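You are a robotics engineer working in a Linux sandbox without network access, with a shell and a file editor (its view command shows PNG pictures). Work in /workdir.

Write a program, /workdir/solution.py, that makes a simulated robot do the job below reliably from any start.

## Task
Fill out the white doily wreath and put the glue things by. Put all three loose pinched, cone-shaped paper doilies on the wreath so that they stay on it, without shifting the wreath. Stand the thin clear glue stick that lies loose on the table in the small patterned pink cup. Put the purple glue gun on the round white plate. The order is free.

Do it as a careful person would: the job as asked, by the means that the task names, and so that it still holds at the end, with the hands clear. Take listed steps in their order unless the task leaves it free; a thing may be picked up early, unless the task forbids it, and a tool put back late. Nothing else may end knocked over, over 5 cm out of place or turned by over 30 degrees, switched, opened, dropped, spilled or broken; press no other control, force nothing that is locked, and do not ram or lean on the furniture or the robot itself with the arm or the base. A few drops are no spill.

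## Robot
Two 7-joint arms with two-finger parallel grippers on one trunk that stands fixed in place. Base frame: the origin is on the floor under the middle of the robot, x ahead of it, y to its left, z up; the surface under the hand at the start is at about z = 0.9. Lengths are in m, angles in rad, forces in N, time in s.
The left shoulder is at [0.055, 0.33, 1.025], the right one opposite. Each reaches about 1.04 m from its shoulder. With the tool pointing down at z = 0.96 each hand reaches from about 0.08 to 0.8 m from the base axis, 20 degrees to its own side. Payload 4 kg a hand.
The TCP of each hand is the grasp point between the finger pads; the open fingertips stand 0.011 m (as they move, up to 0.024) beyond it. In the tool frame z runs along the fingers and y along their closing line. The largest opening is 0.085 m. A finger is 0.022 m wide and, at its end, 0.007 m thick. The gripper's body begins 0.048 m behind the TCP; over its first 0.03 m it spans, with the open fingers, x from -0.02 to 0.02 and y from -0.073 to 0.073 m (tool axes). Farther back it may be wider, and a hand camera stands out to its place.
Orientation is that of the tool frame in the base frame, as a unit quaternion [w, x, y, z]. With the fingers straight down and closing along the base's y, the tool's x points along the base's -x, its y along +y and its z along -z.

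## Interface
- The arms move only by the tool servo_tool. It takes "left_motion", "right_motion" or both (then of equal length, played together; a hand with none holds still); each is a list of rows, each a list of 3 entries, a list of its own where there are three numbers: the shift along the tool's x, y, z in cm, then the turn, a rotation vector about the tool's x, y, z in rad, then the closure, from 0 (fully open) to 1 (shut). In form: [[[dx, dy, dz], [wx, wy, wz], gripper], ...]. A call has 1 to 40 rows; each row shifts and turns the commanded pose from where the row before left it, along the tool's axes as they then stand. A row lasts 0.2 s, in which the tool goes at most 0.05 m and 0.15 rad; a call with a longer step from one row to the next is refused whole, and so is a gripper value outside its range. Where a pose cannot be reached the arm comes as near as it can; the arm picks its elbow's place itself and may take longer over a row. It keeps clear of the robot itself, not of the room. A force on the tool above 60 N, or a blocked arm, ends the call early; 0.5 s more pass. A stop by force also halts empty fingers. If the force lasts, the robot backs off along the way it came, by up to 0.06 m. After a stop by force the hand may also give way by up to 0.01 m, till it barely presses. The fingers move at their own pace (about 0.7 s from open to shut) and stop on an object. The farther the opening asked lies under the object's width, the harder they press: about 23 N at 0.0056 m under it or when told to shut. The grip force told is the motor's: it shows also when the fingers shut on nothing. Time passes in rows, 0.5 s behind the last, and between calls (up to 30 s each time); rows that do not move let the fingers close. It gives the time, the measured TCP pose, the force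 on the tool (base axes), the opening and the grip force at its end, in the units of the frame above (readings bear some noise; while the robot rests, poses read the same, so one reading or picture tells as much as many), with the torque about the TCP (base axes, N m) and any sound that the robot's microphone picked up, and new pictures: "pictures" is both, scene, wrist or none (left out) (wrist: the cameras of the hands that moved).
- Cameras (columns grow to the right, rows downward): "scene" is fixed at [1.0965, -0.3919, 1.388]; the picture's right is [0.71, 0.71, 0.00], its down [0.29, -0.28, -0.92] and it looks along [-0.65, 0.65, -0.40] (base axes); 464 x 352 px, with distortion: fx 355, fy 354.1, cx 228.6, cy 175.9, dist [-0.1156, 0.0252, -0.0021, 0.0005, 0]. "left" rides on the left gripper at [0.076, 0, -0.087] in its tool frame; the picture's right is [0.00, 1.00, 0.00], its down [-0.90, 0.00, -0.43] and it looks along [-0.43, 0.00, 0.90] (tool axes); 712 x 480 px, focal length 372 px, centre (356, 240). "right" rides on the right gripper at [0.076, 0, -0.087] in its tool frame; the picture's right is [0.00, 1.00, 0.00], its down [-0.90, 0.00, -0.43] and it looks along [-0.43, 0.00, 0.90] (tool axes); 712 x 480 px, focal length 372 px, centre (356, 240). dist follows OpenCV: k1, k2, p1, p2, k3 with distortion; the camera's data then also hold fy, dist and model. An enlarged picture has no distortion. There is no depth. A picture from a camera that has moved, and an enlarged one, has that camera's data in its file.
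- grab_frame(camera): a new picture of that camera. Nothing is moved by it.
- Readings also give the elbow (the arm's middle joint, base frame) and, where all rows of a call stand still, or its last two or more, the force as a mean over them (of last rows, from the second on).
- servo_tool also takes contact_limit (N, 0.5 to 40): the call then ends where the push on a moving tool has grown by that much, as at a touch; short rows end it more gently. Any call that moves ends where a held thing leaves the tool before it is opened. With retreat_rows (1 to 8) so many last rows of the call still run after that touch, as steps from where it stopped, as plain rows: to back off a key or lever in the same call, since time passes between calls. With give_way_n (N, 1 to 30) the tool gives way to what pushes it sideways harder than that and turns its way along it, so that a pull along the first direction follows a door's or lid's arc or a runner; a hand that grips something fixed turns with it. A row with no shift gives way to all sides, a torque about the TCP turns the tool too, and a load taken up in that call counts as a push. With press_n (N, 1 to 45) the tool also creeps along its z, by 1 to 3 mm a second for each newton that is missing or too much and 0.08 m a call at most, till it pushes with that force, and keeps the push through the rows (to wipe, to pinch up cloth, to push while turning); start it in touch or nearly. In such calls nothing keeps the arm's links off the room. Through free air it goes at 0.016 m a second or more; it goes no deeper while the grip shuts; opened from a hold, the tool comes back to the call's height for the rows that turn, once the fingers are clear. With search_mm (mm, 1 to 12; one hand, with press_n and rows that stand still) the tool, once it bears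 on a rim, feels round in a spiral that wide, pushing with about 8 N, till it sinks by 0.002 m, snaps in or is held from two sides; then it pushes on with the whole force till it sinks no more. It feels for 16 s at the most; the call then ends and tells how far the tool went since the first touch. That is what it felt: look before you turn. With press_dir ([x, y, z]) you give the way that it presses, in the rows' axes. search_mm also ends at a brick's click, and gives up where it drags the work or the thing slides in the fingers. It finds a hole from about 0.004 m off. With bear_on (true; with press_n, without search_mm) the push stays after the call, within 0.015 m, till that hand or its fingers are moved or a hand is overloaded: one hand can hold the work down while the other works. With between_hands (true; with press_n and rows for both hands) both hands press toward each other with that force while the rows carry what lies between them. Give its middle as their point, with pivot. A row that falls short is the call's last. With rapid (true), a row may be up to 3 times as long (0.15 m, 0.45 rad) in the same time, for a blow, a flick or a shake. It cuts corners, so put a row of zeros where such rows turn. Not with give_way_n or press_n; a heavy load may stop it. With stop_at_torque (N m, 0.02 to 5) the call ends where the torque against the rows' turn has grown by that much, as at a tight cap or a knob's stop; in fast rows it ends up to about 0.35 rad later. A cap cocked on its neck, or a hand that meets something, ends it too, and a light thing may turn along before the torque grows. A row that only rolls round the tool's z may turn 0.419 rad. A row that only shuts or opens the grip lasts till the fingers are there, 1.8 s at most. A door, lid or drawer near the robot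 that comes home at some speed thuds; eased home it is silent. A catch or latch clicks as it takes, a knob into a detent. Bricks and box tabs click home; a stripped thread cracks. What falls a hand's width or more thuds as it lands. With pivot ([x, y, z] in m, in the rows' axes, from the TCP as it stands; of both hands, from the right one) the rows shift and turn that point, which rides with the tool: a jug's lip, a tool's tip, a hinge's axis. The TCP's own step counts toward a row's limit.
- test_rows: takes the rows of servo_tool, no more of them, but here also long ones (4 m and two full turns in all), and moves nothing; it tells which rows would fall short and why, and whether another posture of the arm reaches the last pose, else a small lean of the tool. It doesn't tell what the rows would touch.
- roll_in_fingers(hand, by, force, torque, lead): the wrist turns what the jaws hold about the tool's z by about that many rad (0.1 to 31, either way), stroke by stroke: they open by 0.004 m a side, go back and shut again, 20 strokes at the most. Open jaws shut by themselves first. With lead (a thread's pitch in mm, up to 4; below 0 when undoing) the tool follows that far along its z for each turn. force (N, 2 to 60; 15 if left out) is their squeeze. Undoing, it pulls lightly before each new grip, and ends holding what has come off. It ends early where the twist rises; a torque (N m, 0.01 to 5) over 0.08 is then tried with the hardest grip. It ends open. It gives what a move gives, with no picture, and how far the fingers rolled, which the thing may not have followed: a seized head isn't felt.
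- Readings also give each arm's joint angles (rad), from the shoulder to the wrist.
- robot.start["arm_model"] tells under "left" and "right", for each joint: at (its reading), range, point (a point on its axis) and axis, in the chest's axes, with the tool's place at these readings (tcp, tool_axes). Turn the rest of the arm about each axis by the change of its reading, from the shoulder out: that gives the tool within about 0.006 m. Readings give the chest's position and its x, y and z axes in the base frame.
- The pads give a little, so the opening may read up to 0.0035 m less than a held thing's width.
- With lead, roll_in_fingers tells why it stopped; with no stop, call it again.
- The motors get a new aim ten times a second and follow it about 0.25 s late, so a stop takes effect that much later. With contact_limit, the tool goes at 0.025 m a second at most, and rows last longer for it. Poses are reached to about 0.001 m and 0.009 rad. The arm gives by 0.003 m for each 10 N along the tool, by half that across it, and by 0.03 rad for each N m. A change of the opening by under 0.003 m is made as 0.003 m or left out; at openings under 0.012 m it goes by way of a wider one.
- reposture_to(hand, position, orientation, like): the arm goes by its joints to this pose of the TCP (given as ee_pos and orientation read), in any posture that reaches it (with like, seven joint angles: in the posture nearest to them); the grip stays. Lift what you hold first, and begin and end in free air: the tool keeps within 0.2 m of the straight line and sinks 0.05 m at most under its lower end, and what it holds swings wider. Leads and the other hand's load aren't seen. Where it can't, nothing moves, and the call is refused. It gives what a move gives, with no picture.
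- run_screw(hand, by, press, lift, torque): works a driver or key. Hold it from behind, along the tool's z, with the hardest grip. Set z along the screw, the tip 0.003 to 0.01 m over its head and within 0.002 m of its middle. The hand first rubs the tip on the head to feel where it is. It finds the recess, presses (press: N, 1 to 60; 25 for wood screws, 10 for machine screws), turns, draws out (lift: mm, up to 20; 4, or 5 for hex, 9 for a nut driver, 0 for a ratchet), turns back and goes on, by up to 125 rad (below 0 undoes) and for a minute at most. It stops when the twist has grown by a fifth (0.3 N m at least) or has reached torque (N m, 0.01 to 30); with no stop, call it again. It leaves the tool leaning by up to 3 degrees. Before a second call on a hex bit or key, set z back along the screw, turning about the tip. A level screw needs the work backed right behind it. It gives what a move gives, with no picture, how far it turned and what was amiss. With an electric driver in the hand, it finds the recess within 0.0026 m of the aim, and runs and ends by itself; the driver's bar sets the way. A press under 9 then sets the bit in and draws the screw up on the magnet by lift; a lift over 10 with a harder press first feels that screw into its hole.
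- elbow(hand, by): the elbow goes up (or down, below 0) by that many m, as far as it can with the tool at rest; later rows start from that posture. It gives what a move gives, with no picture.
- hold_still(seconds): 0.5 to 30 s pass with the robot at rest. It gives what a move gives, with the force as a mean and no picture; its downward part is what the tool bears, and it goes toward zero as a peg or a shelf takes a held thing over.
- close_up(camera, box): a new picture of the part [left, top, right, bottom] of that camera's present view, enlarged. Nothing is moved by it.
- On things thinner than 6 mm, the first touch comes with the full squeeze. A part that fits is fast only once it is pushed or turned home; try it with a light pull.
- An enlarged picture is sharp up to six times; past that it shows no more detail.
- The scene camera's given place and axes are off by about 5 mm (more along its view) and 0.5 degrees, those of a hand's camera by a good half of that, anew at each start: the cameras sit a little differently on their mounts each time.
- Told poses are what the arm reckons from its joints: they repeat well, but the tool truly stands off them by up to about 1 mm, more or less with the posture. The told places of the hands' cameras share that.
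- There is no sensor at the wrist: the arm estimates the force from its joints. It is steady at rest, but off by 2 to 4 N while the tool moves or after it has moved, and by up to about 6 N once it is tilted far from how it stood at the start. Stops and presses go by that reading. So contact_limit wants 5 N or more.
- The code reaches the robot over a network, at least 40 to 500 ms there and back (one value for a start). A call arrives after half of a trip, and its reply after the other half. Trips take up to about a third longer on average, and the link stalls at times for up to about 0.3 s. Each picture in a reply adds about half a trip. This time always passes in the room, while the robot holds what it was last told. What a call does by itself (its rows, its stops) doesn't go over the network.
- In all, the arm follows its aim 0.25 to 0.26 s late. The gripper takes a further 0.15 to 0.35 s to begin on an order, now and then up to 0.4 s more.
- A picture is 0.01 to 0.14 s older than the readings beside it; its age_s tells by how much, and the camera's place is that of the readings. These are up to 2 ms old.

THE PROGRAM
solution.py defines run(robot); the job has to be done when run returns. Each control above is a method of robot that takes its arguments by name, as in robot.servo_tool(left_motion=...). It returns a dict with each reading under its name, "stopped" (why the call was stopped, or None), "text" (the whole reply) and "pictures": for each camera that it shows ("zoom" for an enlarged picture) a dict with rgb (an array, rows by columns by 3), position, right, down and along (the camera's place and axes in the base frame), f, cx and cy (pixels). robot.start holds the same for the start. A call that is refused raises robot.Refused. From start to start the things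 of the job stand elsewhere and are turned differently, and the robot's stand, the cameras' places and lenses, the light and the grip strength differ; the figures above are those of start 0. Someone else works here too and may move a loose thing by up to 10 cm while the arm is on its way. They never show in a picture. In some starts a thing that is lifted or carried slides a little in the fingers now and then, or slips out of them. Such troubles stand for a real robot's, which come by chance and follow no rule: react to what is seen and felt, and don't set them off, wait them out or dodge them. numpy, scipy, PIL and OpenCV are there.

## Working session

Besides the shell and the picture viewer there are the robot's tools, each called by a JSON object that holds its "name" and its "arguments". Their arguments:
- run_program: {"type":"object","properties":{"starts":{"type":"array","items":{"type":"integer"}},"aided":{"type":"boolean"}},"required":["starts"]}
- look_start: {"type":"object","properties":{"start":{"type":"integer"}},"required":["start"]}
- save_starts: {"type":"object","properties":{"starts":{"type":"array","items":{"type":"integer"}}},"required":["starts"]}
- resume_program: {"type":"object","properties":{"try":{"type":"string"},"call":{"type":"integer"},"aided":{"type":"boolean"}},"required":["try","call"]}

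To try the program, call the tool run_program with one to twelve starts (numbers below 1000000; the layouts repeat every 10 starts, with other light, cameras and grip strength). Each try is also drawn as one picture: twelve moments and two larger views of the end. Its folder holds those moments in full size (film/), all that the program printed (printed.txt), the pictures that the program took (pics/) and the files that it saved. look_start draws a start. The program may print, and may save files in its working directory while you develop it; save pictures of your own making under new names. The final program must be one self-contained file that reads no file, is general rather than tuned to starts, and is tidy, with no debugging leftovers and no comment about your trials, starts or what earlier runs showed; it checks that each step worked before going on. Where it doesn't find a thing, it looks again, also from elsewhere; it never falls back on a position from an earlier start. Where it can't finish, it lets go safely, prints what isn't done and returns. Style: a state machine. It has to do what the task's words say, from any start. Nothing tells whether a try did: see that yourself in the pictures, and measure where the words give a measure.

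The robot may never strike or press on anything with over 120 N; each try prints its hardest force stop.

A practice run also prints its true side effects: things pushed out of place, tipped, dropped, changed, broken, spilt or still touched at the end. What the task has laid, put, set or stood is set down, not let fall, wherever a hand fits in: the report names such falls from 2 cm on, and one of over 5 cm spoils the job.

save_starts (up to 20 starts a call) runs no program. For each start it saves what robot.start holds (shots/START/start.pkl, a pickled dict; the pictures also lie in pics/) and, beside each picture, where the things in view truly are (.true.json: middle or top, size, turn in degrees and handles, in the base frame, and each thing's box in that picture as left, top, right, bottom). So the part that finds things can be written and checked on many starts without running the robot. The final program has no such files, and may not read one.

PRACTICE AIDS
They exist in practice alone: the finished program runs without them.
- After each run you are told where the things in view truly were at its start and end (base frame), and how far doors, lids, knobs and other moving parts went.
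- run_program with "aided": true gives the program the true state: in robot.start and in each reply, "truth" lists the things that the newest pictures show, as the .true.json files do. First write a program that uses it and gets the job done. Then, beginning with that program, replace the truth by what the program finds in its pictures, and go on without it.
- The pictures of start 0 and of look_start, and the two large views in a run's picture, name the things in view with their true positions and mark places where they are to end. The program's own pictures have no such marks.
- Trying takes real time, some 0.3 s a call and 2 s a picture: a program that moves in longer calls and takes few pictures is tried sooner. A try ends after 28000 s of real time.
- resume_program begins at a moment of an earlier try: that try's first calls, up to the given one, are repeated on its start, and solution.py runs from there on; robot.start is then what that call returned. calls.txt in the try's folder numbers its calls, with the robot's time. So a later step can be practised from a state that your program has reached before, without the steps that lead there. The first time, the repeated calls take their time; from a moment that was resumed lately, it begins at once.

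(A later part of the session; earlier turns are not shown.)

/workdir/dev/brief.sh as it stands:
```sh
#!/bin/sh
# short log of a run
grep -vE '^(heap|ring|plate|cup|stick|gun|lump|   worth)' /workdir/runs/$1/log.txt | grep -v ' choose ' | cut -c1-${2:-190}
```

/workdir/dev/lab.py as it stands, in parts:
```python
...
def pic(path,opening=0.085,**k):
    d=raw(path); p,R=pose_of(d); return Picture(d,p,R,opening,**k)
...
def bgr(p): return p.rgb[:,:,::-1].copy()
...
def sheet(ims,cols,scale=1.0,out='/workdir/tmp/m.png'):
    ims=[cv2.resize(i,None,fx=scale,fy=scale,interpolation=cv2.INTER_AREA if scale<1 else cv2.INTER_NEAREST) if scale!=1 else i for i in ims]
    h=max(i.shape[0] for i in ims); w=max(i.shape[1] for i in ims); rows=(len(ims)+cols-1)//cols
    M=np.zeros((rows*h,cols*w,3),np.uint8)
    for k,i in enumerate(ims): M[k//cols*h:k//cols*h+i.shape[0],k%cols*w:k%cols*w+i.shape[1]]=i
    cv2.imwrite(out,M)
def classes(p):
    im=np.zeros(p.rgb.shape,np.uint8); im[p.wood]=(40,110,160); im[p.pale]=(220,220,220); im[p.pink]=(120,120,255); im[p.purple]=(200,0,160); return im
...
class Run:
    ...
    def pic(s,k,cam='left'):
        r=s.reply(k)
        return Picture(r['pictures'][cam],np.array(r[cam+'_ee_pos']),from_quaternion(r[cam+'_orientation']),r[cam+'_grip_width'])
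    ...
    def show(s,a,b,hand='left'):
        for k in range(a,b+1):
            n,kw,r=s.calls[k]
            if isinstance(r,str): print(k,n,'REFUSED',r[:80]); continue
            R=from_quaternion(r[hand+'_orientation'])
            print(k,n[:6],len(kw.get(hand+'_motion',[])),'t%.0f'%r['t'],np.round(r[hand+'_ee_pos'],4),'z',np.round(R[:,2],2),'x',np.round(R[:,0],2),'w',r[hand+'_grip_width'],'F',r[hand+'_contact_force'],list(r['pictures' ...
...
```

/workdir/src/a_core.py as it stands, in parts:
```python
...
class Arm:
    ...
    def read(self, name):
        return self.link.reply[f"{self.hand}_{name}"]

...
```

View /workdir/runs/017_start14/film.png

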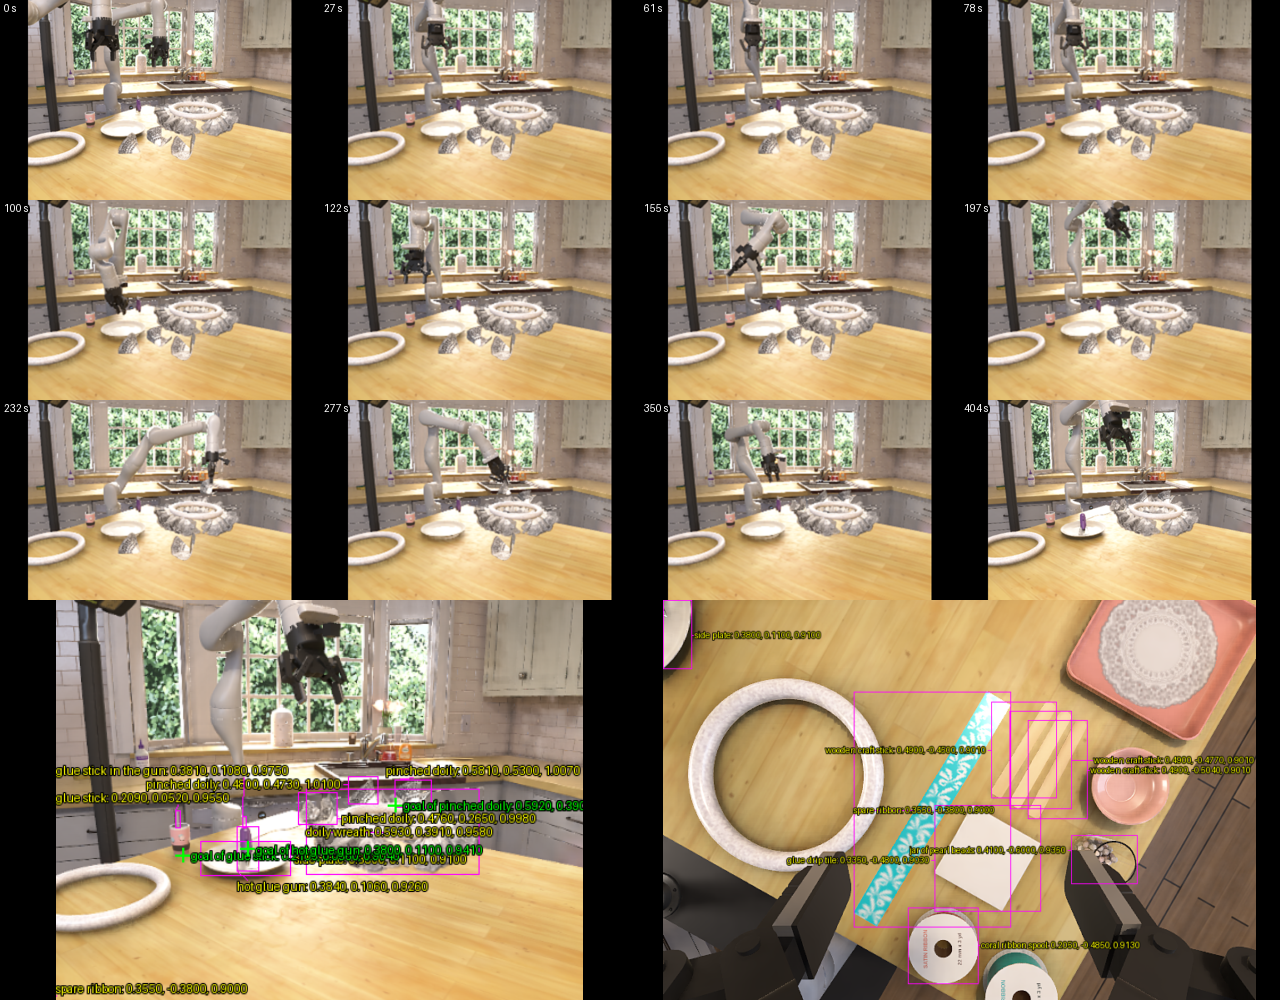

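{"name": "run_program", "arguments": {"starts": [36,37,38,39,40,41,42,43,44,45], "aided": true}}

```text
start 36: the program ran to its end; ended at 578 s after 234 calls; force stops 0; side effects: none; picture: runs/018_start36/film.png
truly, at the start (base frame, m): pinched doily middle [0.633, 0.048, 0.919], its own corners [[0.605, 0.024, 0.962], [0.608, 0.092, 0.921], [0.619, 0.102, 0.906], [0.598, 0.022, 0.954]], 33% lying open; doily wreath middle [0.643, 0.341, 0.958], turned 0.0 degrees; pinched doily middle [0.6, -0.055, 0.922], its own corners [[0.566, -0.006, 0.932], [0.584, -0.1, 0.942], [0.584, -0.108, 0.929], [0.57, -0.009, 0.942]], 24% lying open; pinched doily middle [0.758, 0.048, 0.917], its own corners [[0.787, 0.021, 0.951], [0.717, 0.015, 0.906], [0.706, 0.026, 0.913], [0.799, 0.02, 0.942]], 32% lying open; glue stick middle [0.244, 0.126, 0.903], turned 100.0 degrees; candle cup top [0.245, -0.056, 0.904], turned 140.0 degrees; hot glue gun middle [0.278, 0.328, 0.92], turned -40.0 degrees; side plate middle [0.43, 0.06, 0.91], turned 0.0 degrees; small cup middle [0.245, -0.056, 0.935], turned 140.0 degrees; glue stick in the gun middle [0.275, 0.33, 0.969], slid to 0.0 (shut 0.0, open 0.036); bare foam ring middle [0.35, -0.24, 0.913], turned 0.0 degrees
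truly, at the end (base frame, m): pinched doily middle [0.668, 0.483, 1.005], its own corners [[0.639, 0.46, 1.047], [0.662, 0.531, 1.018], [0.675, 0.54, 1.003], [0.63, 0.464, 1.04]], 36% lying open; doily wreath middle [0.643, 0.341, 0.958], turned 0.0 degrees; pinched doily middle [0.559, 0.442, 1.012], its own corners [[0.537, 0.483, 1.05], [0.544, 0.393, 1.019], [0.538, 0.391, 1.005], [0.544, 0.476, 1.056]], 27% lying open; pinched doily middle [0.758, 0.048, 0.917], its own corners [[0.787, 0.021, 0.951], [0.717, 0.015, 0.906], [0.706, 0.026, 0.913], [0.799, 0.02, 0.942]], 32% lying open; glue stick middle [0.245, -0.06, 0.955], turned 136.0 degrees; candle cup top [0.245, -0.056, 0.904], turned 140.0 degrees; hot glue gun middle [0.433, 0.058, 0.926], turned -40.0 degrees; side plate middle [0.43, 0.06, 0.91], turned 0.0 degrees; spare ribbon middle [0.405, -0.43, 0.9], its own corners [[0.584, -0.454, 0.9], [0.585, -0.416, 0.9], [0.226, -0.406, 0.9], [0.225, -0.444, 0.9]], 100% lying open; glue stick in the gun middle [0.431, 0.06, 0.975], slid to 0.0 (shut 0.0, open 0.036); glue drip tile middle [0.385, -0.53, 0.903], turned 0.0 degrees; coral ribbon spool middle [0.255, -0.535, 0.913], turned 30.0 degrees; bare foam ring middle [0.35, -0.24, 0.913], turned 0.0 degrees; glue gun trigger middle [0.429, 0.062, 0.931], slid to -0.0 (shut 0.0, open 0.008); wooden craft stick middle [0.54, -0.5, 0.901], turned -2.0 degrees; wooden craft stick middle [0.54, -0.527, 0.901], turned 0.0 degrees
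truly, parts that move: glue stick in the gun slides from 0 (shut) to 36 (open) mm: 0 at the start, 0 to 0 on the way, 0 at the end; glue gun trigger slides from 0 (shut) to 8 (open) mm: -0 at the start, -0 to -0 on the way, -0 at the end
look_at_doilies: the doily is nowhere to be seen
look_at_doilies: the doily is nowhere to be seen
look_at_doilies: the doily is nowhere to be seen
Not done: not all doilies are on the wreath.
t 577.8 cpu 94

start 37: the program ran to its end; ended at 372 s after 138 calls; force stops 0; side effects: none; picture: runs/018_start37/film.png
truly, at the start (base frame, m): pinched doily middle [0.633, 0.148, 0.919], its own corners [[0.605, 0.124, 0.962], [0.608, 0.192, 0.921], [0.619, 0.202, 0.906], [0.598, 0.122, 0.954]], 33% lying open; doily wreath middle [0.643, 0.441, 0.958], turned 0.0 degrees; pinched doily middle [0.6, 0.045, 0.922], its own corners [[0.566, 0.094, 0.932], [0.584, 0.0, 0.942], [0.584, -0.008, 0.929], [0.57, 0.091, 0.942]], 24% lying open; pinched doily middle [0.758, 0.148, 0.917], its own corners [[0.787, 0.121, 0.951], [0.717, 0.115, 0.906], [0.706, 0.126, 0.913], [0.799, 0.12, 0.942]], 32% lying open; glue stick middle [0.244, 0.226, 0.903], turned 100.0 degrees; candle cup top [0.213, 0.056, 0.904], turned -110.0 degrees; hot glue gun middle [0.278, 0.428, 0.92], turned -40.0 degrees; side plate middle [0.43, 0.16, 0.91], turned 0.0 degrees; glue stick in the gun middle [0.275, 0.43, 0.969], slid to 0.0 (shut 0.0, open 0.036); bare foam ring middle [0.35, -0.14, 0.913], turned 0.0 degrees; small cup middle [0.213, 0.056, 0.935], turned -110.0 degrees
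truly, at the end (base frame, m): pinched doily middle [0.659, 0.573, 1.004], its own corners [[0.682, 0.52, 1.006], [0.627, 0.57, 1.043], [0.618, 0.591, 1.04], [0.67, 0.519, 1.004]], 39% lying open; doily wreath middle [0.643, 0.441, 0.958], turned 0.0 degrees; pinched doily middle [0.53, 0.521, 1.01], its own corners [[0.505, 0.569, 1.037], [0.516, 0.474, 1.026], [0.512, 0.468, 1.012], [0.512, 0.563, 1.045]], 27% lying open; pinched doily middle [0.53, 0.332, 0.997], its own corners [[0.556, 0.298, 1.028], [0.479, 0.316, 1.0], [0.473, 0.331, 1.006], [0.56, 0.291, 1.018]], 35% lying open; glue stick middle [0.214, 0.066, 0.953], turned 92.0 degrees; candle cup top [0.213, 0.056, 0.904], turned -110.0 degrees; hot glue gun middle [0.433, 0.161, 0.926], turned -39.0 degrees; side plate middle [0.43, 0.16, 0.91], turned 0.0 degrees; glue stick in the gun middle [0.43, 0.163, 0.975], slid to 0.0 (shut 0.0, open 0.036); glue drip tile middle [0.385, -0.43, 0.903], turned 0.0 degrees; coral ribbon spool middle [0.255, -0.435, 0.913], turned 30.0 degrees; jar of pearl beads middle [0.46, -0.55, 0.935], turned 0.0 degrees; spare ribbon middle [0.405, -0.33, 0.9], its own corners [[0.584, -0.354, 0.9], [0.585, -0.316, 0.9], [0.226, -0.306, 0.9], [0.225, -0.344, 0.9]], 100% lying open; turquoise ribbon spool middle [0.255, -0.55, 0.921], turned 30.0 degrees; wooden craft stick middle [0.54, -0.427, 0.901], turned 0.0 degrees; wooden craft stick middle [0.54, -0.4, 0.901], turned -2.0 degrees
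truly, parts that move: glue stick in the gun slides from 0 (shut) to 36 (open) mm: 0 at the start, 0 to 0 on the way, 0 at the end; glue gun trigger slides from 0 (shut) to 8 (open) mm: -0 at the start, -0 to -0 on the way, -0 at the end
All done.
t 371.9 cpu 39

start 38: the program ran to its end; ended at 484 s after 190 calls; force stops 0; side effects: none; picture: runs/018_start38/film.png
truly, at the start (base frame, m): pinched doily middle [0.633, 0.048, 0.919], its own corners [[0.605, 0.024, 0.962], [0.608, 0.092, 0.921], [0.619, 0.102, 0.906], [0.598, 0.022, 0.954]], 33% lying open; doily wreath middle [0.643, 0.341, 0.958], turned 0.0 degrees; pinched doily middle [0.6, -0.055, 0.922], its own corners [[0.566, -0.006, 0.932], [0.584, -0.1, 0.942], [0.584, -0.108, 0.929], [0.57, -0.009, 0.942]], 24% lying open; pinched doily middle [0.758, 0.048, 0.917], its own corners [[0.787, 0.021, 0.951], [0.717, 0.015, 0.906], [0.706, 0.026, 0.913], [0.799, 0.02, 0.942]], 32% lying open; glue stick middle [0.244, 0.126, 0.903], turned 100.0 degrees; candle cup top [0.258, 0.009, 0.904], turned 60.0 degrees; hot glue gun middle [0.278, 0.328, 0.92], turned -40.0 degrees; side plate middle [0.43, 0.06, 0.91], turned 0.0 degrees; glue stick in the gun middle [0.275, 0.33, 0.969], slid to 0.0 (shut 0.0, open 0.036); small cup middle [0.258, 0.009, 0.935], turned 60.0 degrees; bare foam ring middle [0.35, -0.24, 0.913], turned 0.0 degrees
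truly, at the end (base frame, m): pinched doily middle [0.644, 0.482, 1.008], its own corners [[0.672, 0.435, 0.999], [0.608, 0.466, 1.041], [0.605, 0.481, 1.049], [0.662, 0.433, 0.993]], 31% lying open; doily wreath middle [0.643, 0.341, 0.958], turned 0.0 degrees; pinched doily middle [0.557, 0.44, 1.012], its own corners [[0.536, 0.482, 1.05], [0.542, 0.391, 1.019], [0.536, 0.39, 1.005], [0.543, 0.475, 1.056]], 27% lying open; pinched doily middle [0.533, 0.231, 0.997], its own corners [[0.563, 0.211, 1.034], [0.491, 0.197, 0.993], [0.479, 0.21, 0.997], [0.571, 0.206, 1.025]], 33% lying open; glue stick middle [0.258, 0.003, 0.955], turned -33.0 degrees; candle cup top [0.258, 0.009, 0.904], turned 60.0 degrees; hot glue gun middle [0.438, 0.066, 0.926], turned -59.0 degrees; side plate middle [0.43, 0.06, 0.91], turned 0.0 degrees; glue stick in the gun middle [0.436, 0.069, 0.975], slid to 0.0 (shut 0.0, open 0.036); spare ribbon middle [0.405, -0.43, 0.9], its own corners [[0.584, -0.454, 0.9], [0.585, -0.416, 0.9], [0.226, -0.406, 0.9], [0.225, -0.444, 0.9]], 100% lying open; glue drip tile middle [0.385, -0.53, 0.903], turned 0.0 degrees; coral ribbon spool middle [0.255, -0.535, 0.913], turned 30.0 degrees; bare foam ring middle [0.35, -0.24, 0.913], turned 0.0 degrees; glue gun trigger middle [0.435, 0.071, 0.931], slid to -0.0 (shut 0.0, open 0.008); wooden craft stick middle [0.54, -0.5, 0.901], turned -2.0 degrees; wooden craft stick middle [0.54, -0.527, 0.901], turned 0.0 degrees
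truly, parts that move: glue stick in the gun slides from 0 (shut) to 36 (open) mm: 0 at the start, 0 to 0 on the way, 0 at the end; glue gun trigger slides from 0 (shut) to 8 (open) mm: -0 at the start, -0 to -0 on the way, -0 at the end
turn_stick: a thing is no longer where it was seen
pick_doily: a thing is no longer where it was seen
set_gun_down: it slipped out of the fingers
All done.
t 483.8 cpu 59

start 39: the program ran to its end; ended at 360 s after 141 calls; force stops 0; side effects: none; picture: runs/018_start39/film.png
truly, at the start (base frame, m): pinched doily middle [0.683, 0.148, 0.919], its own corners [[0.655, 0.124, 0.962], [0.658, 0.192, 0.921], [0.669, 0.202, 0.906], [0.648, 0.122, 0.954]], 33% lying open; doily wreath middle [0.693, 0.441, 0.958], turned 0.0 degrees; pinched doily middle [0.65, 0.045, 0.922], its own corners [[0.616, 0.094, 0.932], [0.634, 0.0, 0.942], [0.634, -0.008, 0.929], [0.62, 0.091, 0.942]], 24% lying open; pinched doily middle [0.808, 0.148, 0.917], its own corners [[0.837, 0.121, 0.951], [0.767, 0.115, 0.906], [0.756, 0.126, 0.913], [0.849, 0.12, 0.942]], 32% lying open; glue stick middle [0.294, 0.226, 0.903], turned 100.0 degrees; candle cup top [0.286, 0.136, 0.904], turned 2.0 degrees; hot glue gun middle [0.328, 0.428, 0.92], turned -40.0 degrees; side plate middle [0.48, 0.16, 0.91], turned 0.0 degrees; glue stick in the gun middle [0.325, 0.43, 0.969], slid to 0.0 (shut 0.0, open 0.036); bare foam ring middle [0.4, -0.14, 0.913], turned 0.0 degrees; small cup middle [0.286, 0.136, 0.935], turned 2.0 degrees; spare ribbon middle [0.455, -0.33, 0.9], its own corners [[0.634, -0.354, 0.9], [0.635, -0.316, 0.9], [0.276, -0.306, 0.9], [0.275, -0.344, 0.9]], 100% lying open
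truly, at the end (base frame, m): pinched doily middle [0.688, 0.571, 1.003], its own corners [[0.678, 0.519, 1.023], [0.649, 0.595, 1.025], [0.654, 0.615, 1.018], [0.669, 0.52, 1.014]], 39% lying open; doily wreath middle [0.693, 0.441, 0.958], turned 0.0 degrees; pinched doily middle [0.56, 0.498, 1.005], its own corners [[0.542, 0.539, 1.045], [0.531, 0.455, 1.0], [0.529, 0.456, 0.985], [0.545, 0.53, 1.051]], 27% lying open; pinched doily middle [0.588, 0.34, 0.997], its own corners [[0.63, 0.331, 1.028], [0.566, 0.291, 0.99], [0.551, 0.296, 0.997], [0.639, 0.333, 1.018]], 32% lying open; glue stick middle [0.289, 0.133, 0.955], turned -126.0 degrees; candle cup top [0.286, 0.136, 0.904], turned 1.0 degrees; hot glue gun middle [0.48, 0.158, 0.926], turned -40.0 degrees; side plate middle [0.48, 0.16, 0.91], turned 0.0 degrees; glue stick in the gun middle [0.477, 0.16, 0.975], slid to 0.0 (shut 0.0, open 0.036); coral ribbon spool middle [0.305, -0.435, 0.913], turned 30.0 degrees; glue drip tile middle [0.435, -0.43, 0.903], turned 0.0 degrees; turquoise ribbon spool middle [0.305, -0.55, 0.921], turned 30.0 degrees; spare ribbon middle [0.455, -0.33, 0.9], its own corners [[0.634, -0.354, 0.9], [0.635, -0.316, 0.9], [0.276, -0.306, 0.9], [0.275, -0.344, 0.9]], 100% lying open; jar of pearl beads middle [0.51, -0.55, 0.935], turned 0.0 degrees; wooden craft stick middle [0.59, -0.427, 0.901], turned 0.0 degrees; wooden craft stick middle [0.59, -0.4, 0.901], turned -2.0 degrees
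truly, parts that move: glue stick in the gun slides from 0 (shut) to 36 (open) mm: 0 at the start, 0 to 0 on the way, 0 at the end; glue gun trigger slides from 0 (shut) to 8 (open) mm: -0 at the start, -0 to -0 on the way, -0 at the end
All done.
t 360.2 cpu 42

start 40: the program ran to its end; ended at 348 s after 136 calls; force stops 0; side effects: none; picture: runs/018_start40/film.png
truly, at the start (base frame, m): pinched doily middle [0.583, 0.048, 0.919], its own corners [[0.555, 0.024, 0.962], [0.558, 0.092, 0.921], [0.569, 0.102, 0.906], [0.548, 0.022, 0.954]], 33% lying open; doily wreath middle [0.593, 0.341, 0.958], turned 0.0 degrees; pinched doily middle [0.55, -0.055, 0.922], its own corners [[0.516, -0.006, 0.932], [0.534, -0.1, 0.942], [0.534, -0.108, 0.929], [0.52, -0.009, 0.942]], 24% lying open; pinched doily middle [0.708, 0.048, 0.917], its own corners [[0.737, 0.021, 0.951], [0.667, 0.015, 0.906], [0.656, 0.026, 0.913], [0.749, 0.02, 0.942]], 32% lying open; glue stick middle [0.194, 0.126, 0.903], turned 100.0 degrees; candle cup top [0.162, 0.011, 0.904], turned 5.0 degrees; hot glue gun middle [0.228, 0.328, 0.92], turned -40.0 degrees; side plate middle [0.38, 0.06, 0.91], turned 0.0 degrees; small cup middle [0.162, 0.011, 0.935], turned 5.0 degrees; bare foam ring middle [0.3, -0.24, 0.913], turned 0.0 degrees
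truly, at the end (base frame, m): pinched doily middle [0.584, 0.48, 1.007], its own corners [[0.566, 0.444, 1.047], [0.561, 0.521, 1.024], [0.569, 0.535, 1.01], [0.557, 0.444, 1.04]], 36% lying open; doily wreath middle [0.593, 0.341, 0.958], turned 0.0 degrees; pinched doily middle [0.469, 0.399, 1.007], its own corners [[0.436, 0.43, 1.045], [0.458, 0.348, 1.003], [0.456, 0.349, 0.988], [0.442, 0.424, 1.052]], 27% lying open; pinched doily middle [0.483, 0.229, 0.998], its own corners [[0.501, 0.191, 1.029], [0.43, 0.221, 1.0], [0.427, 0.238, 1.006], [0.506, 0.183, 1.018]], 35% lying open; glue stick middle [0.163, 0.005, 0.955], turned 168.0 degrees; candle cup top [0.162, 0.011, 0.904], turned 5.0 degrees; hot glue gun middle [0.382, 0.06, 0.926], turned -39.0 degrees; side plate middle [0.38, 0.06, 0.91], turned 0.0 degrees; spare ribbon middle [0.355, -0.43, 0.9], its own corners [[0.534, -0.454, 0.9], [0.535, -0.416, 0.9], [0.176, -0.406, 0.9], [0.175, -0.444, 0.9]], 100% lying open; glue drip tile middle [0.335, -0.53, 0.903], turned 0.0 degrees; glue stick in the gun middle [0.379, 0.062, 0.975], slid to 0.0 (shut 0.0, open 0.036); wooden craft stick middle [0.49, -0.5, 0.901], turned -2.0 degrees; wooden craft stick middle [0.49, -0.527, 0.901], turned 0.0 degrees; bare foam ring middle [0.3, -0.24, 0.913], turned 0.0 degrees; coral ribbon spool middle [0.205, -0.535, 0.913], turned 30.0 degrees; wooden craft stick middle [0.49, -0.554, 0.901], turned 2.0 degrees
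truly, parts that move: glue stick in the gun slides from 0 (shut) to 36 (open) mm: 0 at the start, 0 to 0 on the way, 0 at the end; glue gun trigger slides from 0 (shut) to 8 (open) mm: -0 at the start, -0 to -0 on the way, -0 at the end
All done.
t 347.9 cpu 42

start 41: the program ran to its end; ended at 401 s after 136 calls; force stops 0; side effects: none; picture: runs/018_start41/film.png
truly, at the start (base frame, m): pinched doily middle [0.583, 0.048, 0.919], its own corners [[0.555, 0.024, 0.962], [0.558, 0.092, 0.921], [0.569, 0.102, 0.906], [0.548, 0.022, 0.954]], 33% lying open; doily wreath middle [0.593, 0.341, 0.958], turned 0.0 degrees; pinched doily middle [0.55, -0.055, 0.922], its own corners [[0.516, -0.006, 0.932], [0.534, -0.1, 0.942], [0.534, -0.108, 0.929], [0.52, -0.009, 0.942]], 24% lying open; pinched doily middle [0.708, 0.048, 0.917], its own corners [[0.737, 0.021, 0.951], [0.667, 0.015, 0.906], [0.656, 0.026, 0.913], [0.749, 0.02, 0.942]], 32% lying open; glue stick middle [0.194, 0.126, 0.903], turned 100.0 degrees; candle cup top [0.166, -0.062, 0.904], turned -153.0 degrees; hot glue gun middle [0.228, 0.328, 0.92], turned -40.0 degrees; side plate middle [0.384, 0.01, 0.91], turned -178.0 degrees; bare foam ring middle [0.3, -0.24, 0.913], turned 0.0 degrees; small cup middle [0.166, -0.062, 0.935], turned -153.0 degrees
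truly, at the end (base frame, m): pinched doily middle [0.577, 0.483, 1.009], its own corners [[0.556, 0.456, 1.054], [0.569, 0.53, 1.025], [0.579, 0.54, 1.009], [0.546, 0.459, 1.048]], 35% lying open; doily wreath middle [0.593, 0.341, 0.958], turned 0.0 degrees; pinched doily middle [0.479, 0.42, 1.01], its own corners [[0.454, 0.468, 1.036], [0.466, 0.373, 1.029], [0.461, 0.367, 1.015], [0.461, 0.464, 1.044]], 28% lying open; pinched doily middle [0.481, 0.232, 0.996], its own corners [[0.51, 0.205, 1.03], [0.433, 0.207, 0.997], [0.425, 0.22, 1.002], [0.519, 0.2, 1.02]], 35% lying open; glue stick middle [0.165, -0.064, 0.955], turned -144.0 degrees; candle cup top [0.166, -0.062, 0.904], turned -153.0 degrees; hot glue gun middle [0.384, 0.01, 0.926], turned -41.0 degrees; side plate middle [0.384, 0.01, 0.91], turned -178.0 degrees; spare ribbon middle [0.355, -0.43, 0.9], its own corners [[0.534, -0.454, 0.9], [0.535, -0.416, 0.9], [0.176, -0.406, 0.9], [0.175, -0.444, 0.9]], 100% lying open; glue drip tile middle [0.335, -0.53, 0.903], turned 0.0 degrees; wooden craft stick middle [0.49, -0.5, 0.901], turned -2.0 degrees; wooden craft stick middle [0.49, -0.527, 0.901], turned 0.0 degrees; bare foam ring middle [0.3, -0.24, 0.913], turned 0.0 degrees; coral ribbon spool middle [0.205, -0.535, 0.913], turned 30.0 degrees; glue stick in the gun middle [0.381, 0.012, 0.975], slid to 0.0 (shut 0.0, open 0.036); wooden craft stick middle [0.49, -0.554, 0.901], turned 2.0 degrees
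truly, parts that move: glue stick in the gun slides from 0 (shut) to 36 (open) mm: 0 at the start, 0 to 0 on the way, 0 at the end; glue gun trigger slides from 0 (shut) to 8 (open) mm: -0 at the start, -0 to -0 on the way, -0 at the end
All done.
t 400.7 cpu 41

start 42: the program ran to its end; ended at 423 s after 153 calls; force stops 0; side effects: none; picture: runs/018_start42/film.png
truly, at the start (base frame, m): pinched doily middle [0.683, 0.098, 0.919], its own corners [[0.655, 0.074, 0.962], [0.658, 0.142, 0.921], [0.669, 0.152, 0.906], [0.648, 0.072, 0.954]], 33% lying open; doily wreath middle [0.693, 0.391, 0.958], turned 0.0 degrees; pinched doily middle [0.65, -0.005, 0.922], its own corners [[0.616, 0.044, 0.932], [0.634, -0.05, 0.942], [0.634, -0.058, 0.929], [0.62, 0.041, 0.942]], 24% lying open; pinched doily middle [0.808, 0.098, 0.917], its own corners [[0.837, 0.071, 0.951], [0.767, 0.065, 0.906], [0.756, 0.076, 0.913], [0.849, 0.07, 0.942]], 32% lying open; glue stick middle [0.294, 0.176, 0.903], turned 100.0 degrees; candle cup top [0.263, -0.004, 0.904], turned -66.0 degrees; hot glue gun middle [0.328, 0.378, 0.92], turned -40.0 degrees; side plate middle [0.48, 0.11, 0.91], turned 0.0 degrees; glue stick in the gun middle [0.325, 0.38, 0.969], slid to 0.0 (shut 0.0, open 0.036); glue gun trigger middle [0.323, 0.382, 0.925], slid to -0.0 (shut 0.0, open 0.008); small cup middle [0.263, -0.004, 0.935], turned -66.0 degrees; bare foam ring middle [0.4, -0.19, 0.913], turned 0.0 degrees
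truly, at the end (base frame, m): pinched doily middle [0.69, 0.522, 1.003], its own corners [[0.68, 0.47, 1.024], [0.651, 0.546, 1.025], [0.655, 0.566, 1.017], [0.671, 0.471, 1.016]], 38% lying open; doily wreath middle [0.693, 0.391, 0.958], turned 0.0 degrees; pinched doily middle [0.581, 0.285, 1.003], its own corners [[0.552, 0.331, 1.029], [0.567, 0.237, 1.018], [0.564, 0.232, 1.003], [0.559, 0.326, 1.037]], 27% lying open; pinched doily middle [0.582, 0.473, 1.009], its own corners [[0.609, 0.444, 1.043], [0.538, 0.442, 0.997], [0.533, 0.448, 1.004], [0.624, 0.445, 1.035]], 30% lying open; glue stick middle [0.264, -0.006, 0.955], turned -169.0 degrees; candle cup top [0.263, -0.004, 0.904], turned -66.0 degrees; hot glue gun middle [0.481, 0.109, 0.926], turned -40.0 degrees; side plate middle [0.48, 0.11, 0.91], turned 0.0 degrees; glue stick in the gun middle [0.478, 0.111, 0.975], slid to 0.0 (shut 0.0, open 0.036); coral ribbon spool middle [0.305, -0.485, 0.913], turned 30.0 degrees; glue drip tile middle [0.435, -0.48, 0.903], turned 0.0 degrees; spare ribbon middle [0.455, -0.38, 0.9], its own corners [[0.634, -0.404, 0.9], [0.635, -0.366, 0.9], [0.276, -0.356, 0.9], [0.275, -0.394, 0.9]], 100% lying open; glue gun trigger middle [0.476, 0.113, 0.931], slid to -0.0 (shut 0.0, open 0.008); turquoise ribbon spool middle [0.305, -0.6, 0.921], turned 30.0 degrees; jar of pearl beads middle [0.51, -0.6, 0.935], turned 0.0 degrees; bare foam ring middle [0.4, -0.19, 0.913], turned 0.0 degrees
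truly, parts that move: glue stick in the gun slides from 0 (shut) to 36 (open) mm: 0 at the start, 0 to 0 on the way, 0 at the end; glue gun trigger slides from 0 (shut) to 8 (open) mm: -0 at the start, -0 to -0 on the way, -0 at the end
All done.
t 422.3 cpu 50

start 43: the program ran to its end; ended at 358 s after 147 calls; force stops 0; side effects: none; picture: runs/018_start43/film.png
truly, at the start (base frame, m): pinched doily middle [0.633, 0.098, 0.919], its own corners [[0.605, 0.074, 0.962], [0.608, 0.142, 0.921], [0.619, 0.152, 0.906], [0.598, 0.072, 0.954]], 33% lying open; doily wreath middle [0.643, 0.391, 0.958], turned 0.0 degrees; pinched doily middle [0.6, -0.005, 0.922], its own corners [[0.566, 0.044, 0.932], [0.584, -0.05, 0.942], [0.584, -0.058, 0.929], [0.57, 0.041, 0.942]], 24% lying open; pinched doily middle [0.758, 0.098, 0.917], its own corners [[0.787, 0.071, 0.951], [0.717, 0.065, 0.906], [0.706, 0.076, 0.913], [0.799, 0.07, 0.942]], 32% lying open; glue stick middle [0.244, 0.176, 0.903], turned 100.0 degrees; candle cup top [0.248, 0.084, 0.904], turned -173.0 degrees; hot glue gun middle [0.278, 0.378, 0.92], turned -40.0 degrees; side plate middle [0.43, 0.11, 0.91], turned 0.0 degrees; glue stick in the gun middle [0.275, 0.38, 0.969], slid to 0.0 (shut 0.0, open 0.036); glue gun trigger middle [0.273, 0.382, 0.925], slid to -0.0 (shut 0.0, open 0.008); small cup middle [0.248, 0.084, 0.935], turned -173.0 degrees; bare foam ring middle [0.35, -0.19, 0.913], turned 0.0 degrees
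truly, at the end (base frame, m): pinched doily middle [0.66, 0.545, 1.005], its own corners [[0.625, 0.532, 1.048], [0.673, 0.591, 1.021], [0.688, 0.595, 1.006], [0.618, 0.539, 1.041]], 35% lying open; doily wreath middle [0.643, 0.391, 0.958], turned 0.0 degrees; pinched doily middle [0.562, 0.495, 1.012], its own corners [[0.54, 0.536, 1.05], [0.548, 0.446, 1.02], [0.542, 0.443, 1.006], [0.548, 0.53, 1.056]], 29% lying open; pinched doily middle [0.564, 0.266, 0.998], its own corners [[0.539, 0.228, 1.024], [0.537, 0.31, 1.01], [0.551, 0.318, 1.016], [0.533, 0.224, 1.013]], 36% lying open; glue stick middle [0.249, 0.081, 0.955], turned -131.0 degrees; candle cup top [0.248, 0.084, 0.904], turned -173.0 degrees; hot glue gun middle [0.432, 0.111, 0.926], turned -43.0 degrees; side plate middle [0.43, 0.11, 0.91], turned 0.0 degrees; glue stick in the gun middle [0.429, 0.114, 0.975], slid to 0.0 (shut 0.0, open 0.036); glue drip tile middle [0.385, -0.48, 0.903], turned 0.0 degrees; spare ribbon middle [0.405, -0.38, 0.9], its own corners [[0.584, -0.404, 0.9], [0.585, -0.366, 0.9], [0.226, -0.356, 0.9], [0.225, -0.394, 0.9]], 100% lying open; coral ribbon spool middle [0.255, -0.485, 0.913], turned 30.0 degrees; glue gun trigger middle [0.427, 0.116, 0.931], slid to -0.0 (shut 0.0, open 0.008); jar of pearl beads middle [0.46, -0.6, 0.935], turned 0.0 degrees; turquoise ribbon spool middle [0.255, -0.6, 0.921], turned 30.0 degrees; wooden craft stick middle [0.54, -0.45, 0.901], turned -2.0 degrees
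truly, parts that move: glue stick in the gun slides from 0 (shut) to 36 (open) mm: 0 at the start, 0 to 0 on the way, 0 at the end; glue gun trigger slides from 0 (shut) to 8 (open) mm: -0 at the start, -0 to -0 on the way, -0 at the end
All done.
t 358.2 cpu 46

start 44: the program ran to its end; ended at 394 s after 138 calls; force stops 0; side effects: none; picture: runs/018_start44/film.png
truly, at the start (base frame, m): pinched doily middle [0.583, 0.098, 0.919], its own corners [[0.555, 0.074, 0.962], [0.558, 0.142, 0.921], [0.569, 0.152, 0.906], [0.548, 0.072, 0.954]], 33% lying open; doily wreath middle [0.593, 0.391, 0.958], turned 0.0 degrees; pinched doily middle [0.55, -0.005, 0.922], its own corners [[0.516, 0.044, 0.932], [0.534, -0.05, 0.942], [0.534, -0.058, 0.929], [0.52, 0.041, 0.942]], 24% lying open; pinched doily middle [0.708, 0.098, 0.917], its own corners [[0.737, 0.071, 0.951], [0.667, 0.065, 0.906], [0.656, 0.076, 0.913], [0.749, 0.07, 0.942]], 32% lying open; glue stick middle [0.194, 0.176, 0.903], turned 100.0 degrees; candle cup top [0.21, 0.056, 0.904], turned 131.0 degrees; hot glue gun middle [0.228, 0.378, 0.92], turned -40.0 degrees; side plate middle [0.38, 0.11, 0.91], turned 0.0 degrees; small cup middle [0.21, 0.056, 0.935], turned 131.0 degrees; bare foam ring middle [0.3, -0.19, 0.913], turned 0.0 degrees
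truly, at the end (base frame, m): pinched doily middle [0.602, 0.524, 1.002], its own corners [[0.591, 0.473, 1.024], [0.565, 0.55, 1.025], [0.57, 0.57, 1.017], [0.582, 0.474, 1.015]], 39% lying open; doily wreath middle [0.593, 0.391, 0.958], turned 0.0 degrees; pinched doily middle [0.483, 0.471, 1.01], its own corners [[0.452, 0.511, 1.042], [0.474, 0.421, 1.021], [0.47, 0.417, 1.006], [0.459, 0.506, 1.05]], 27% lying open; pinched doily middle [0.478, 0.274, 0.997], its own corners [[0.509, 0.252, 1.034], [0.435, 0.243, 0.995], [0.424, 0.256, 0.999], [0.518, 0.247, 1.025]], 34% lying open; glue stick middle [0.211, 0.055, 0.955], turned 46.0 degrees; candle cup top [0.21, 0.056, 0.904], turned 131.0 degrees; hot glue gun middle [0.382, 0.11, 0.926], turned -40.0 degrees; side plate middle [0.38, 0.11, 0.91], turned 0.0 degrees; spare ribbon middle [0.355, -0.38, 0.9], its own corners [[0.534, -0.404, 0.9], [0.535, -0.366, 0.9], [0.176, -0.356, 0.9], [0.175, -0.394, 0.9]], 100% lying open; glue drip tile middle [0.335, -0.48, 0.903], turned 0.0 degrees; glue stick in the gun middle [0.38, 0.112, 0.975], slid to 0.0 (shut 0.0, open 0.036); jar of pearl beads middle [0.41, -0.6, 0.935], turned 0.0 degrees; wooden craft stick middle [0.49, -0.45, 0.901], turned -2.0 degrees; wooden craft stick middle [0.49, -0.477, 0.901], turned 0.0 degrees; coral ribbon spool middle [0.205, -0.485, 0.913], turned 30.0 degrees; wooden craft stick middle [0.49, -0.504, 0.901], turned 2.0 degrees
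truly, parts that move: glue stick in the gun slides from 0 (shut) to 36 (open) mm: 0 at the start, 0 to 0 on the way, 0 at the end; glue gun trigger slides from 0 (shut) to 8 (open) mm: -0 at the start, -0 to -0 on the way, -0 at the end
All done.
t 393.6 cpu 39

start 45: the program ran to its end; ended at 420 s after 162 calls; force stops 0; side effects: none; picture: runs/018_start45/film.png
truly, at the start (base frame, m): pinched doily middle [0.683, 0.148, 0.919], its own corners [[0.655, 0.124, 0.962], [0.658, 0.192, 0.921], [0.669, 0.202, 0.906], [0.648, 0.122, 0.954]], 33% lying open; doily wreath middle [0.693, 0.441, 0.958], turned 0.0 degrees; pinched doily middle [0.65, 0.045, 0.922], its own corners [[0.616, 0.094, 0.932], [0.634, 0.0, 0.942], [0.634, -0.008, 0.929], [0.62, 0.091, 0.942]], 24% lying open; pinched doily middle [0.808, 0.148, 0.917], its own corners [[0.837, 0.121, 0.951], [0.767, 0.115, 0.906], [0.756, 0.126, 0.913], [0.849, 0.12, 0.942]], 32% lying open; glue stick middle [0.294, 0.226, 0.903], turned 100.0 degrees; candle cup top [0.312, 0.089, 0.904], turned -159.0 degrees; hot glue gun middle [0.328, 0.428, 0.92], turned -40.0 degrees; side plate middle [0.48, 0.16, 0.91], turned 0.0 degrees; glue stick in the gun middle [0.325, 0.43, 0.969], slid to 0.0 (shut 0.0, open 0.036); small cup middle [0.312, 0.089, 0.935], turned -159.0 degrees; bare foam ring middle [0.4, -0.14, 0.913], turned 0.0 degrees; spare ribbon middle [0.455, -0.33, 0.9], its own corners [[0.634, -0.354, 0.9], [0.635, -0.316, 0.9], [0.276, -0.306, 0.9], [0.275, -0.344, 0.9]], 100% lying open
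truly, at the end (base frame, m): pinched doily middle [0.571, 0.529, 1.005], its own corners [[0.525, 0.499, 1.021], [0.569, 0.563, 1.042], [0.587, 0.575, 1.036], [0.52, 0.509, 1.016]], 39% lying open; doily wreath middle [0.693, 0.441, 0.958], turned 0.0 degrees; pinched doily middle [0.705, 0.588, 1.007], its own corners [[0.695, 0.638, 1.039], [0.681, 0.544, 1.023], [0.674, 0.541, 1.01], [0.701, 0.631, 1.046]], 28% lying open; pinched doily middle [0.583, 0.33, 0.996], its own corners [[0.613, 0.311, 1.036], [0.544, 0.294, 0.992], [0.531, 0.306, 0.994], [0.623, 0.307, 1.027]], 33% lying open; glue stick middle [0.312, 0.083, 0.955], turned -66.0 degrees; candle cup top [0.312, 0.089, 0.904], turned -159.0 degrees; hot glue gun middle [0.48, 0.159, 0.926], turned -41.0 degrees; side plate middle [0.48, 0.16, 0.91], turned 0.0 degrees; glue stick in the gun middle [0.477, 0.161, 0.975], slid to 0.0 (shut 0.0, open 0.036); coral ribbon spool middle [0.305, -0.435, 0.913], turned 30.0 degrees; glue drip tile middle [0.435, -0.43, 0.903], turned 0.0 degrees; turquoise ribbon spool middle [0.305, -0.55, 0.921], turned 30.0 degrees; spare ribbon middle [0.455, -0.33, 0.9], its own corners [[0.634, -0.354, 0.9], [0.635, -0.316, 0.9], [0.276, -0.306, 0.9], [0.275, -0.344, 0.9]], 100% lying open; jar of pearl beads middle [0.51, -0.55, 0.935], turned 0.0 degrees; wooden craft stick middle [0.59, -0.427, 0.901], turned 0.0 degrees; wooden craft stick middle [0.59, -0.4, 0.901], turned -2.0 degrees
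truly, parts that move: glue stick in the gun slides from 0 (shut) to 36 (open) mm: 0 at the start, 0 to 0 on the way, 0 at the end; glue gun trigger slides from 0 (shut) to 8 (open) mm: -0 at the start, -0 to -0 on the way, -0 at the end
turn_stick: a thing is no longer where it was seen
pick_doily: a thing is no longer where it was seen
All done.
t 420.1 cpu 46
```

```bash
cd /workdir; grep -E '^(lump|\[)' runs/018_start36/log.txt | grep -v choose | cut -c1-170 | head -70; echo; sh dev/brief.sh 018_start38 | tail -42
```

```text
[0] #0 survey [0.3   0.228 1.242] 0.0853
lump [ 0.415 -0.143  0.921] 551 size 0.074 0.162 top 0.955 lace 0.0050 around 0.80
lump [ 0.592 -0.048  0.935] 626 size 0.077 0.077 top 0.968 lace 0.0310 around 0.78
lump [0.627 0.053 0.919] 1011 size 0.072 0.095 top 0.962 lace 0.0300 around 1.00
lump [0.763 0.035 0.915] 673 size 0.072 0.081 top 0.971 lace 0.0163 around 0.92
lump [0.246 0.125 0.903] 82 size 0.005 0.098 top 0.905 lace 0.0000 around 0.81
[28] #11 look_at_stick [0.222 0.179 1.236] 0.0853
lump [0.246 0.122 0.904] 86 size 0.004 0.099 top 0.906 lace 0.0006 around 0.78
lump [ 0.301 -0.135  0.919] 527 size 0.030 0.150 top 0.928 lace 0.0075 around 0.79
lump [0.246 0.123 0.902] 101 size 0.005 0.100 top 0.904 lace 0.0018 around 0.81
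[42] #17 turn_stick [0.202 0.14  1.096] 0.0853
[66] #28 look_at_stick [0.252 0.117 0.966] 0.0299
lump [ 0.301 -0.135  0.92 ] 514 size 0.027 0.150 top 0.931 lace 0.0076 around 0.79
lump [0.259 0.121 0.902] 138 size 0.005 0.101 top 0.905 lace 0.0028 around 0.92
[87] #37 lift_stick [0.216 0.134 1.096] 0.0853
[110] #44 stand_stick [ 0.259 -0.04   1.163] 0.0068
[137] #53 look_at_stick [0.28  0.003 1.122] 0.0221
lump [ 0.302 -0.134  0.92 ] 482 size 0.026 0.147 top 0.931 lace 0.0073 around 0.75
[145] #56 look_at_doilies [ 0.214 -0.035  1.116] 0.0853
lump [ 0.591 -0.053  0.927] 553 size 0.072 0.082 top 0.959 lace 0.0235 around 0.72
lump [0.627 0.054 0.921] 933 size 0.083 0.088 top 0.968 lace 0.0245 around 0.78
lump [0.728 0.055 0.935] 122 size 0.026 0.056 top 0.957 lace 0.0164 around 0.67
lump [0.783 0.039 0.927] 243 size 0.039 0.071 top 0.974 lace 0.0137 around 0.72
lump [ 0.437 -0.151  0.917] 138 size 0.013 0.054 top 0.927 lace 0.0048 around 1.00
lump [ 0.595 -0.049  0.936] 1145 size 0.077 0.080 top 0.968 lace 0.0348 around 0.88
lump [0.626 0.057 0.918] 1499 size 0.076 0.092 top 0.971 lace 0.0336 around 1.00
lump [0.74  0.042 0.915] 641 size 0.060 0.076 top 0.951 lace 0.0140 around 0.75
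[166] #65 pick_doily [0.615 0.037 1.087] 0.0847
[181] #69 lay_doily [0.642 0.039 1.032] 0.0017
[195] #73 look_at_doilies [0.65  0.484 1.131] 0.0337
lump [ 0.59  -0.051  0.929] 539 size 0.068 0.085 top 0.962 lace 0.0235 around 0.89
lump [0.767 0.039 0.924] 408 size 0.070 0.083 top 0.974 lace 0.0137 around 0.92
lump [ 0.433 -0.162  0.916] 758 size 0.047 0.152 top 0.925 lace 0.0038 around 0.92
lump [ 0.592 -0.056  0.929] 907 size 0.076 0.079 top 0.967 lace 0.0234 around 0.92
lump [0.749 0.04  0.914] 1084 size 0.075 0.077 top 0.950 lace 0.0071 around 0.72
[216] #82 pick_doily [ 0.58  -0.055  1.085] 0.0853
[229] #86 lay_doily [ 0.596 -0.053  1.024] 0.0017
[243] #90 look_at_doilies [0.511 0.434 1.12 ] 0.0337
lump [0.766 0.042 0.929] 393 size 0.073 0.077 top 0.975 lace 0.0132 around 0.89
lump [0.757 0.037 0.92 ] 1420 size 0.079 0.082 top 0.973 lace 0.0081 around 0.97
lump [0.759 0.035 0.916] 707 size 0.073 0.084 top 0.962 lace 0.0120 around 0.97
lump [ 0.413 -0.146  0.917] 579 size 0.049 0.152 top 0.932 lace 0.0053 around 0.80
lump [0.761 0.035 0.915] 686 size 0.071 0.081 top 0.972 lace 0.0161 around 0.92
lump [0.759 0.037 0.922] 1521 size 0.078 0.083 top 0.969 lace 0.0106 around 0.97
lump [ 0.453 -0.172  0.92 ] 170 size 0.021 0.096 top 0.946 lace 0.0046 around 0.90
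lump [0.765 0.037 0.922] 1024 size 0.078 0.078 top 0.974 lace 0.0164 around 0.81
lump [0.757 0.037 0.922] 1191 size 0.080 0.080 top 0.968 lace 0.0085 around 0.97
lump [ 0.329 -0.149  0.916] 797 size 0.086 0.233 top 0.937 lace 0.0063 around 0.57
lump [0.73  0.028 0.906] 80 size 0.024 0.028 top 0.924 lace 0.0207 around 0.56
lump [0.218 0.438 0.909] 103 size 0.023 0.135 top 0.924 lace 0.0027 around 0.36
[334] #129 recover [0.244 0.367 1.237] 0.0853
[341] #131 look_at_doilies [0.234 0.199 1.236] 0.0853
lump [0.768 0.042 0.928] 373 size 0.067 0.083 top 0.971 lace 0.0151 around 0.89
lump [0.757 0.038 0.92 ] 1452 size 0.078 0.082 top 0.971 lace 0.0108 around 0.97
lump [0.759 0.034 0.917] 657 size 0.072 0.086 top 0.967 lace 0.0129 around 0.97
lump [ 0.411 -0.147  0.914] 583 size 0.055 0.161 top 0.929 lace 0.0050 around 0.86
lump [0.762 0.036 0.914] 583 size 0.072 0.081 top 0.966 lace 0.0159 around 0.92
lump [0.757 0.038 0.92 ] 1356 size 0.079 0.082 top 0.967 lace 0.0087 around 0.97
lump [ 0.457 -0.171  0.929] 153 size 0.032 0.097 top 0.986 lace 0.0043 around 0.93
lump [0.766 0.036 0.923] 981 size 0.077 0.079 top 0.976 lace 0.0165 around 0.78
lump [0.757 0.038 0.92 ] 1564 size 0.079 0.082 top 0.967 lace 0.0111 around 0.97
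lump [ 0.33  -0.149  0.918] 932 size 0.085 0.233 top 0.967 lace 0.0070 around 0.53
lump [0.729 0.03  0.909] 86 size 0.028 0.029 top 0.927 lace 0.0215 around 0.58
lump [0.217 0.438 0.908] 98 size 0.022 0.138 top 0.922 lace 0.0027 around 0.36
[426] #170 recover [0.244 0.367 1.236] 0.0853
[433] #172 look_at_doilies [0.234 0.198 1.236] 0.0853
lump [0.764 0.044 0.929] 304 size 0.060 0.094 top 0.965 lace 0.0099 around 0.92
lump [0.218 0.437 0.909] 101 size 0.021 0.137 top 0.921 lace 0.0033 around 0.36
lump [ 0.333 -0.149  0.918] 885 size 0.088 0.236 top 0.993 lace 0.0064 around 0.54
lump [0.73  0.028 0.908] 121 size 0.029 0.029 top 0.928 lace 0.0221 around 0.56

   on wreath 11 8 [-0.182  0.07   0.082] hole 0
   plan [0.76  0.052 0.9  ] [0.787 0.046 0.965] [0.9   0.375 0.224] [ 0.375 -0.4   -0.837] 0.042 score -2.4 az -140 lift 0.079 turn -20 across 0.007
[344] #134 pick_doily [0.71  0.034 1.075] 0.0851
   still 0.9961270333075135
   still 0.9992156862745099
[358] #138 lay_doily [0.787 0.046 1.026] 0.0015
   still 1.0
[371] #142 look_at_doilies [0.537 0.26  1.103] 0.0344
   on wreath 1417 421 [-0.125 -0.126  0.086] hole 0
   on wreath 896 407 [-0.11   0.096  0.098] hole 0
   on wreath 395 387 [0.023 0.135 0.1  ] hole 0
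   on wreath 1 1 [ 0.001 -0.171  0.079] hole 0
[379] #145 look_at_gun [0.429 0.314 1.332] 0.0851
   bar 92 74 0.005 []
[392] #151 pick_gun [0.219 0.318 1.097] 0.0851
   still 0.9861386138613861
   still 0.9837728194726166
[404] #155 set_gun_down [0.28  0.326 0.962] 0.0241
   call 156 stopped: stopped in row 11 (left hand): the held thing left the tool; the commanded pose is now the measured one
set_gun_down: it slipped out of the fingers
[406] #156 recover [0.353 0.196 1.007] 0.0
[414] #161 look_at_gun [0.234 0.198 1.236] 0.0555
   bar 179 44 0.005 []
   bar 196 73 0.005 []
[425] #167 pick_gun [0.298 0.236 1.097] 0.0851
   still 1.0
   still 1.0
[439] #171 set_gun_down [0.355 0.239 0.96 ] 0.0241
   call 173 stopped: stopped in row 4 (left hand): the force on the tool changed by as much as was asked; the commanded pose now li
   call 174 stopped: stopped in row 3 (left hand): the force on the tool changed by as much as was asked; the commanded pose now li
[449] #176 look_at_gun [0.434 0.056 1.063] 0.0555
   bar 251 107 0.0055 []
   bar 251 67 0.005 []
[470] #184 inspect [0.388 0.071 1.096] 0.0851
   bar 211 132 0.005 []
   bar 153 138 0.005 [np.float64(0.0030000000000000027)]
   bar 192 176 0.005 []
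   bar 251 177 0.006 []
   bar 225 146 0.0055 []
   bar 156 140 0.0055 []
[484] #190 finish [0.532 0.179 1.262] 0.0851
All done.
```

```bash
cd /workdir && cat > tmp/z3.py <<'EOF'
exec(open('/workdir/dev/lab.py').read())
r=Run('018_start36')
r.show(90,100)
sheet([bgr(r.pic(94)),bgr(r.pic(7)),bgr(r.pic(61)),classes(r.pic(94))],2)
EOF
rm -f tmp/m.png; python3 tmp/z3.py | cut -c1-150
```

```text
90 servo_ 5 t243 [0.5114 0.4344 1.12  ] z [ 0.43  0.25 -0.87] x [ 0.5  -0.86  0.  ] w 0.0337 F [-0.4, 2.3, -0.6] []  
91 servo_ 14 t247 [0.4644 0.3355 1.3321] z [ 0.57  0.   -0.82] x [0.82 0.02 0.57] w 0.0853 F [-0.4, 3.7, 0.0] ['left']  
92 servo_ 2 t249 [0.4304 0.3556 1.3327] z [ 0.57  0.01 -0.82] x [0.82 0.01 0.57] w 0.0853 F [0.2, 4.0, 1.1] ['left']  
93 servo_ 3 t250 [0.4299 0.3151 1.3326] z [ 0.57  0.   -0.82] x [0.82 0.01 0.57] w 0.0853 F [0.4, 3.4, 0.5] ['left']  
94 servo_ 19 t256 [0.7349 0.0664 1.0746] z [ 0.39 -0.16 -0.91] x [ 0.84 -0.35  0.42] w 0.0853 F [0.3, 2.5, 0.0] ['left']  
95 servo_ 2 t257 [0.7156 0.1011 1.0755] z [ 0.39 -0.17 -0.91] x [ 0.84 -0.35  0.42] w 0.0853 F [-0.2, 2.4, 0.6] ['left']  
96 servo_ 2 t259 [0.6751 0.1012 1.0755] z [ 0.39 -0.16 -0.91] x [ 0.84 -0.35  0.42] w 0.0853 F [-1.0, 2.8, 0.2] ['left']  
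97 servo_ 2 t260 [0.6548 0.0657 1.0752] z [ 0.39 -0.16 -0.91] x [ 0.84 -0.35  0.42] w 0.0853 F [0.1, 3.3, -0.9] ['left']  
98 servo_ 2 t261 [0.6759 0.0327 1.0743] z [ 0.39 -0.16 -0.91] x [ 0.84 -0.35  0.42] w 0.0853 F [-0.8, 2.3, -0.9] ['left']  
99 servo_ 2 t262 [0.7146 0.0326 1.0753] z [ 0.39 -0.16 -0.91] x [ 0.84 -0.35  0.42] w 0.0853 F [0.4, 1.8, 0.7] ['left']  
100 servo_ 10 t269 [0.6597 0.1514 1.2382] z [ 0.55 -0.17 -0.82] x [ 0.78 -0.24  0.57] w 0.0853 F [0.3, 4.1, 0.5] ['left']  
```

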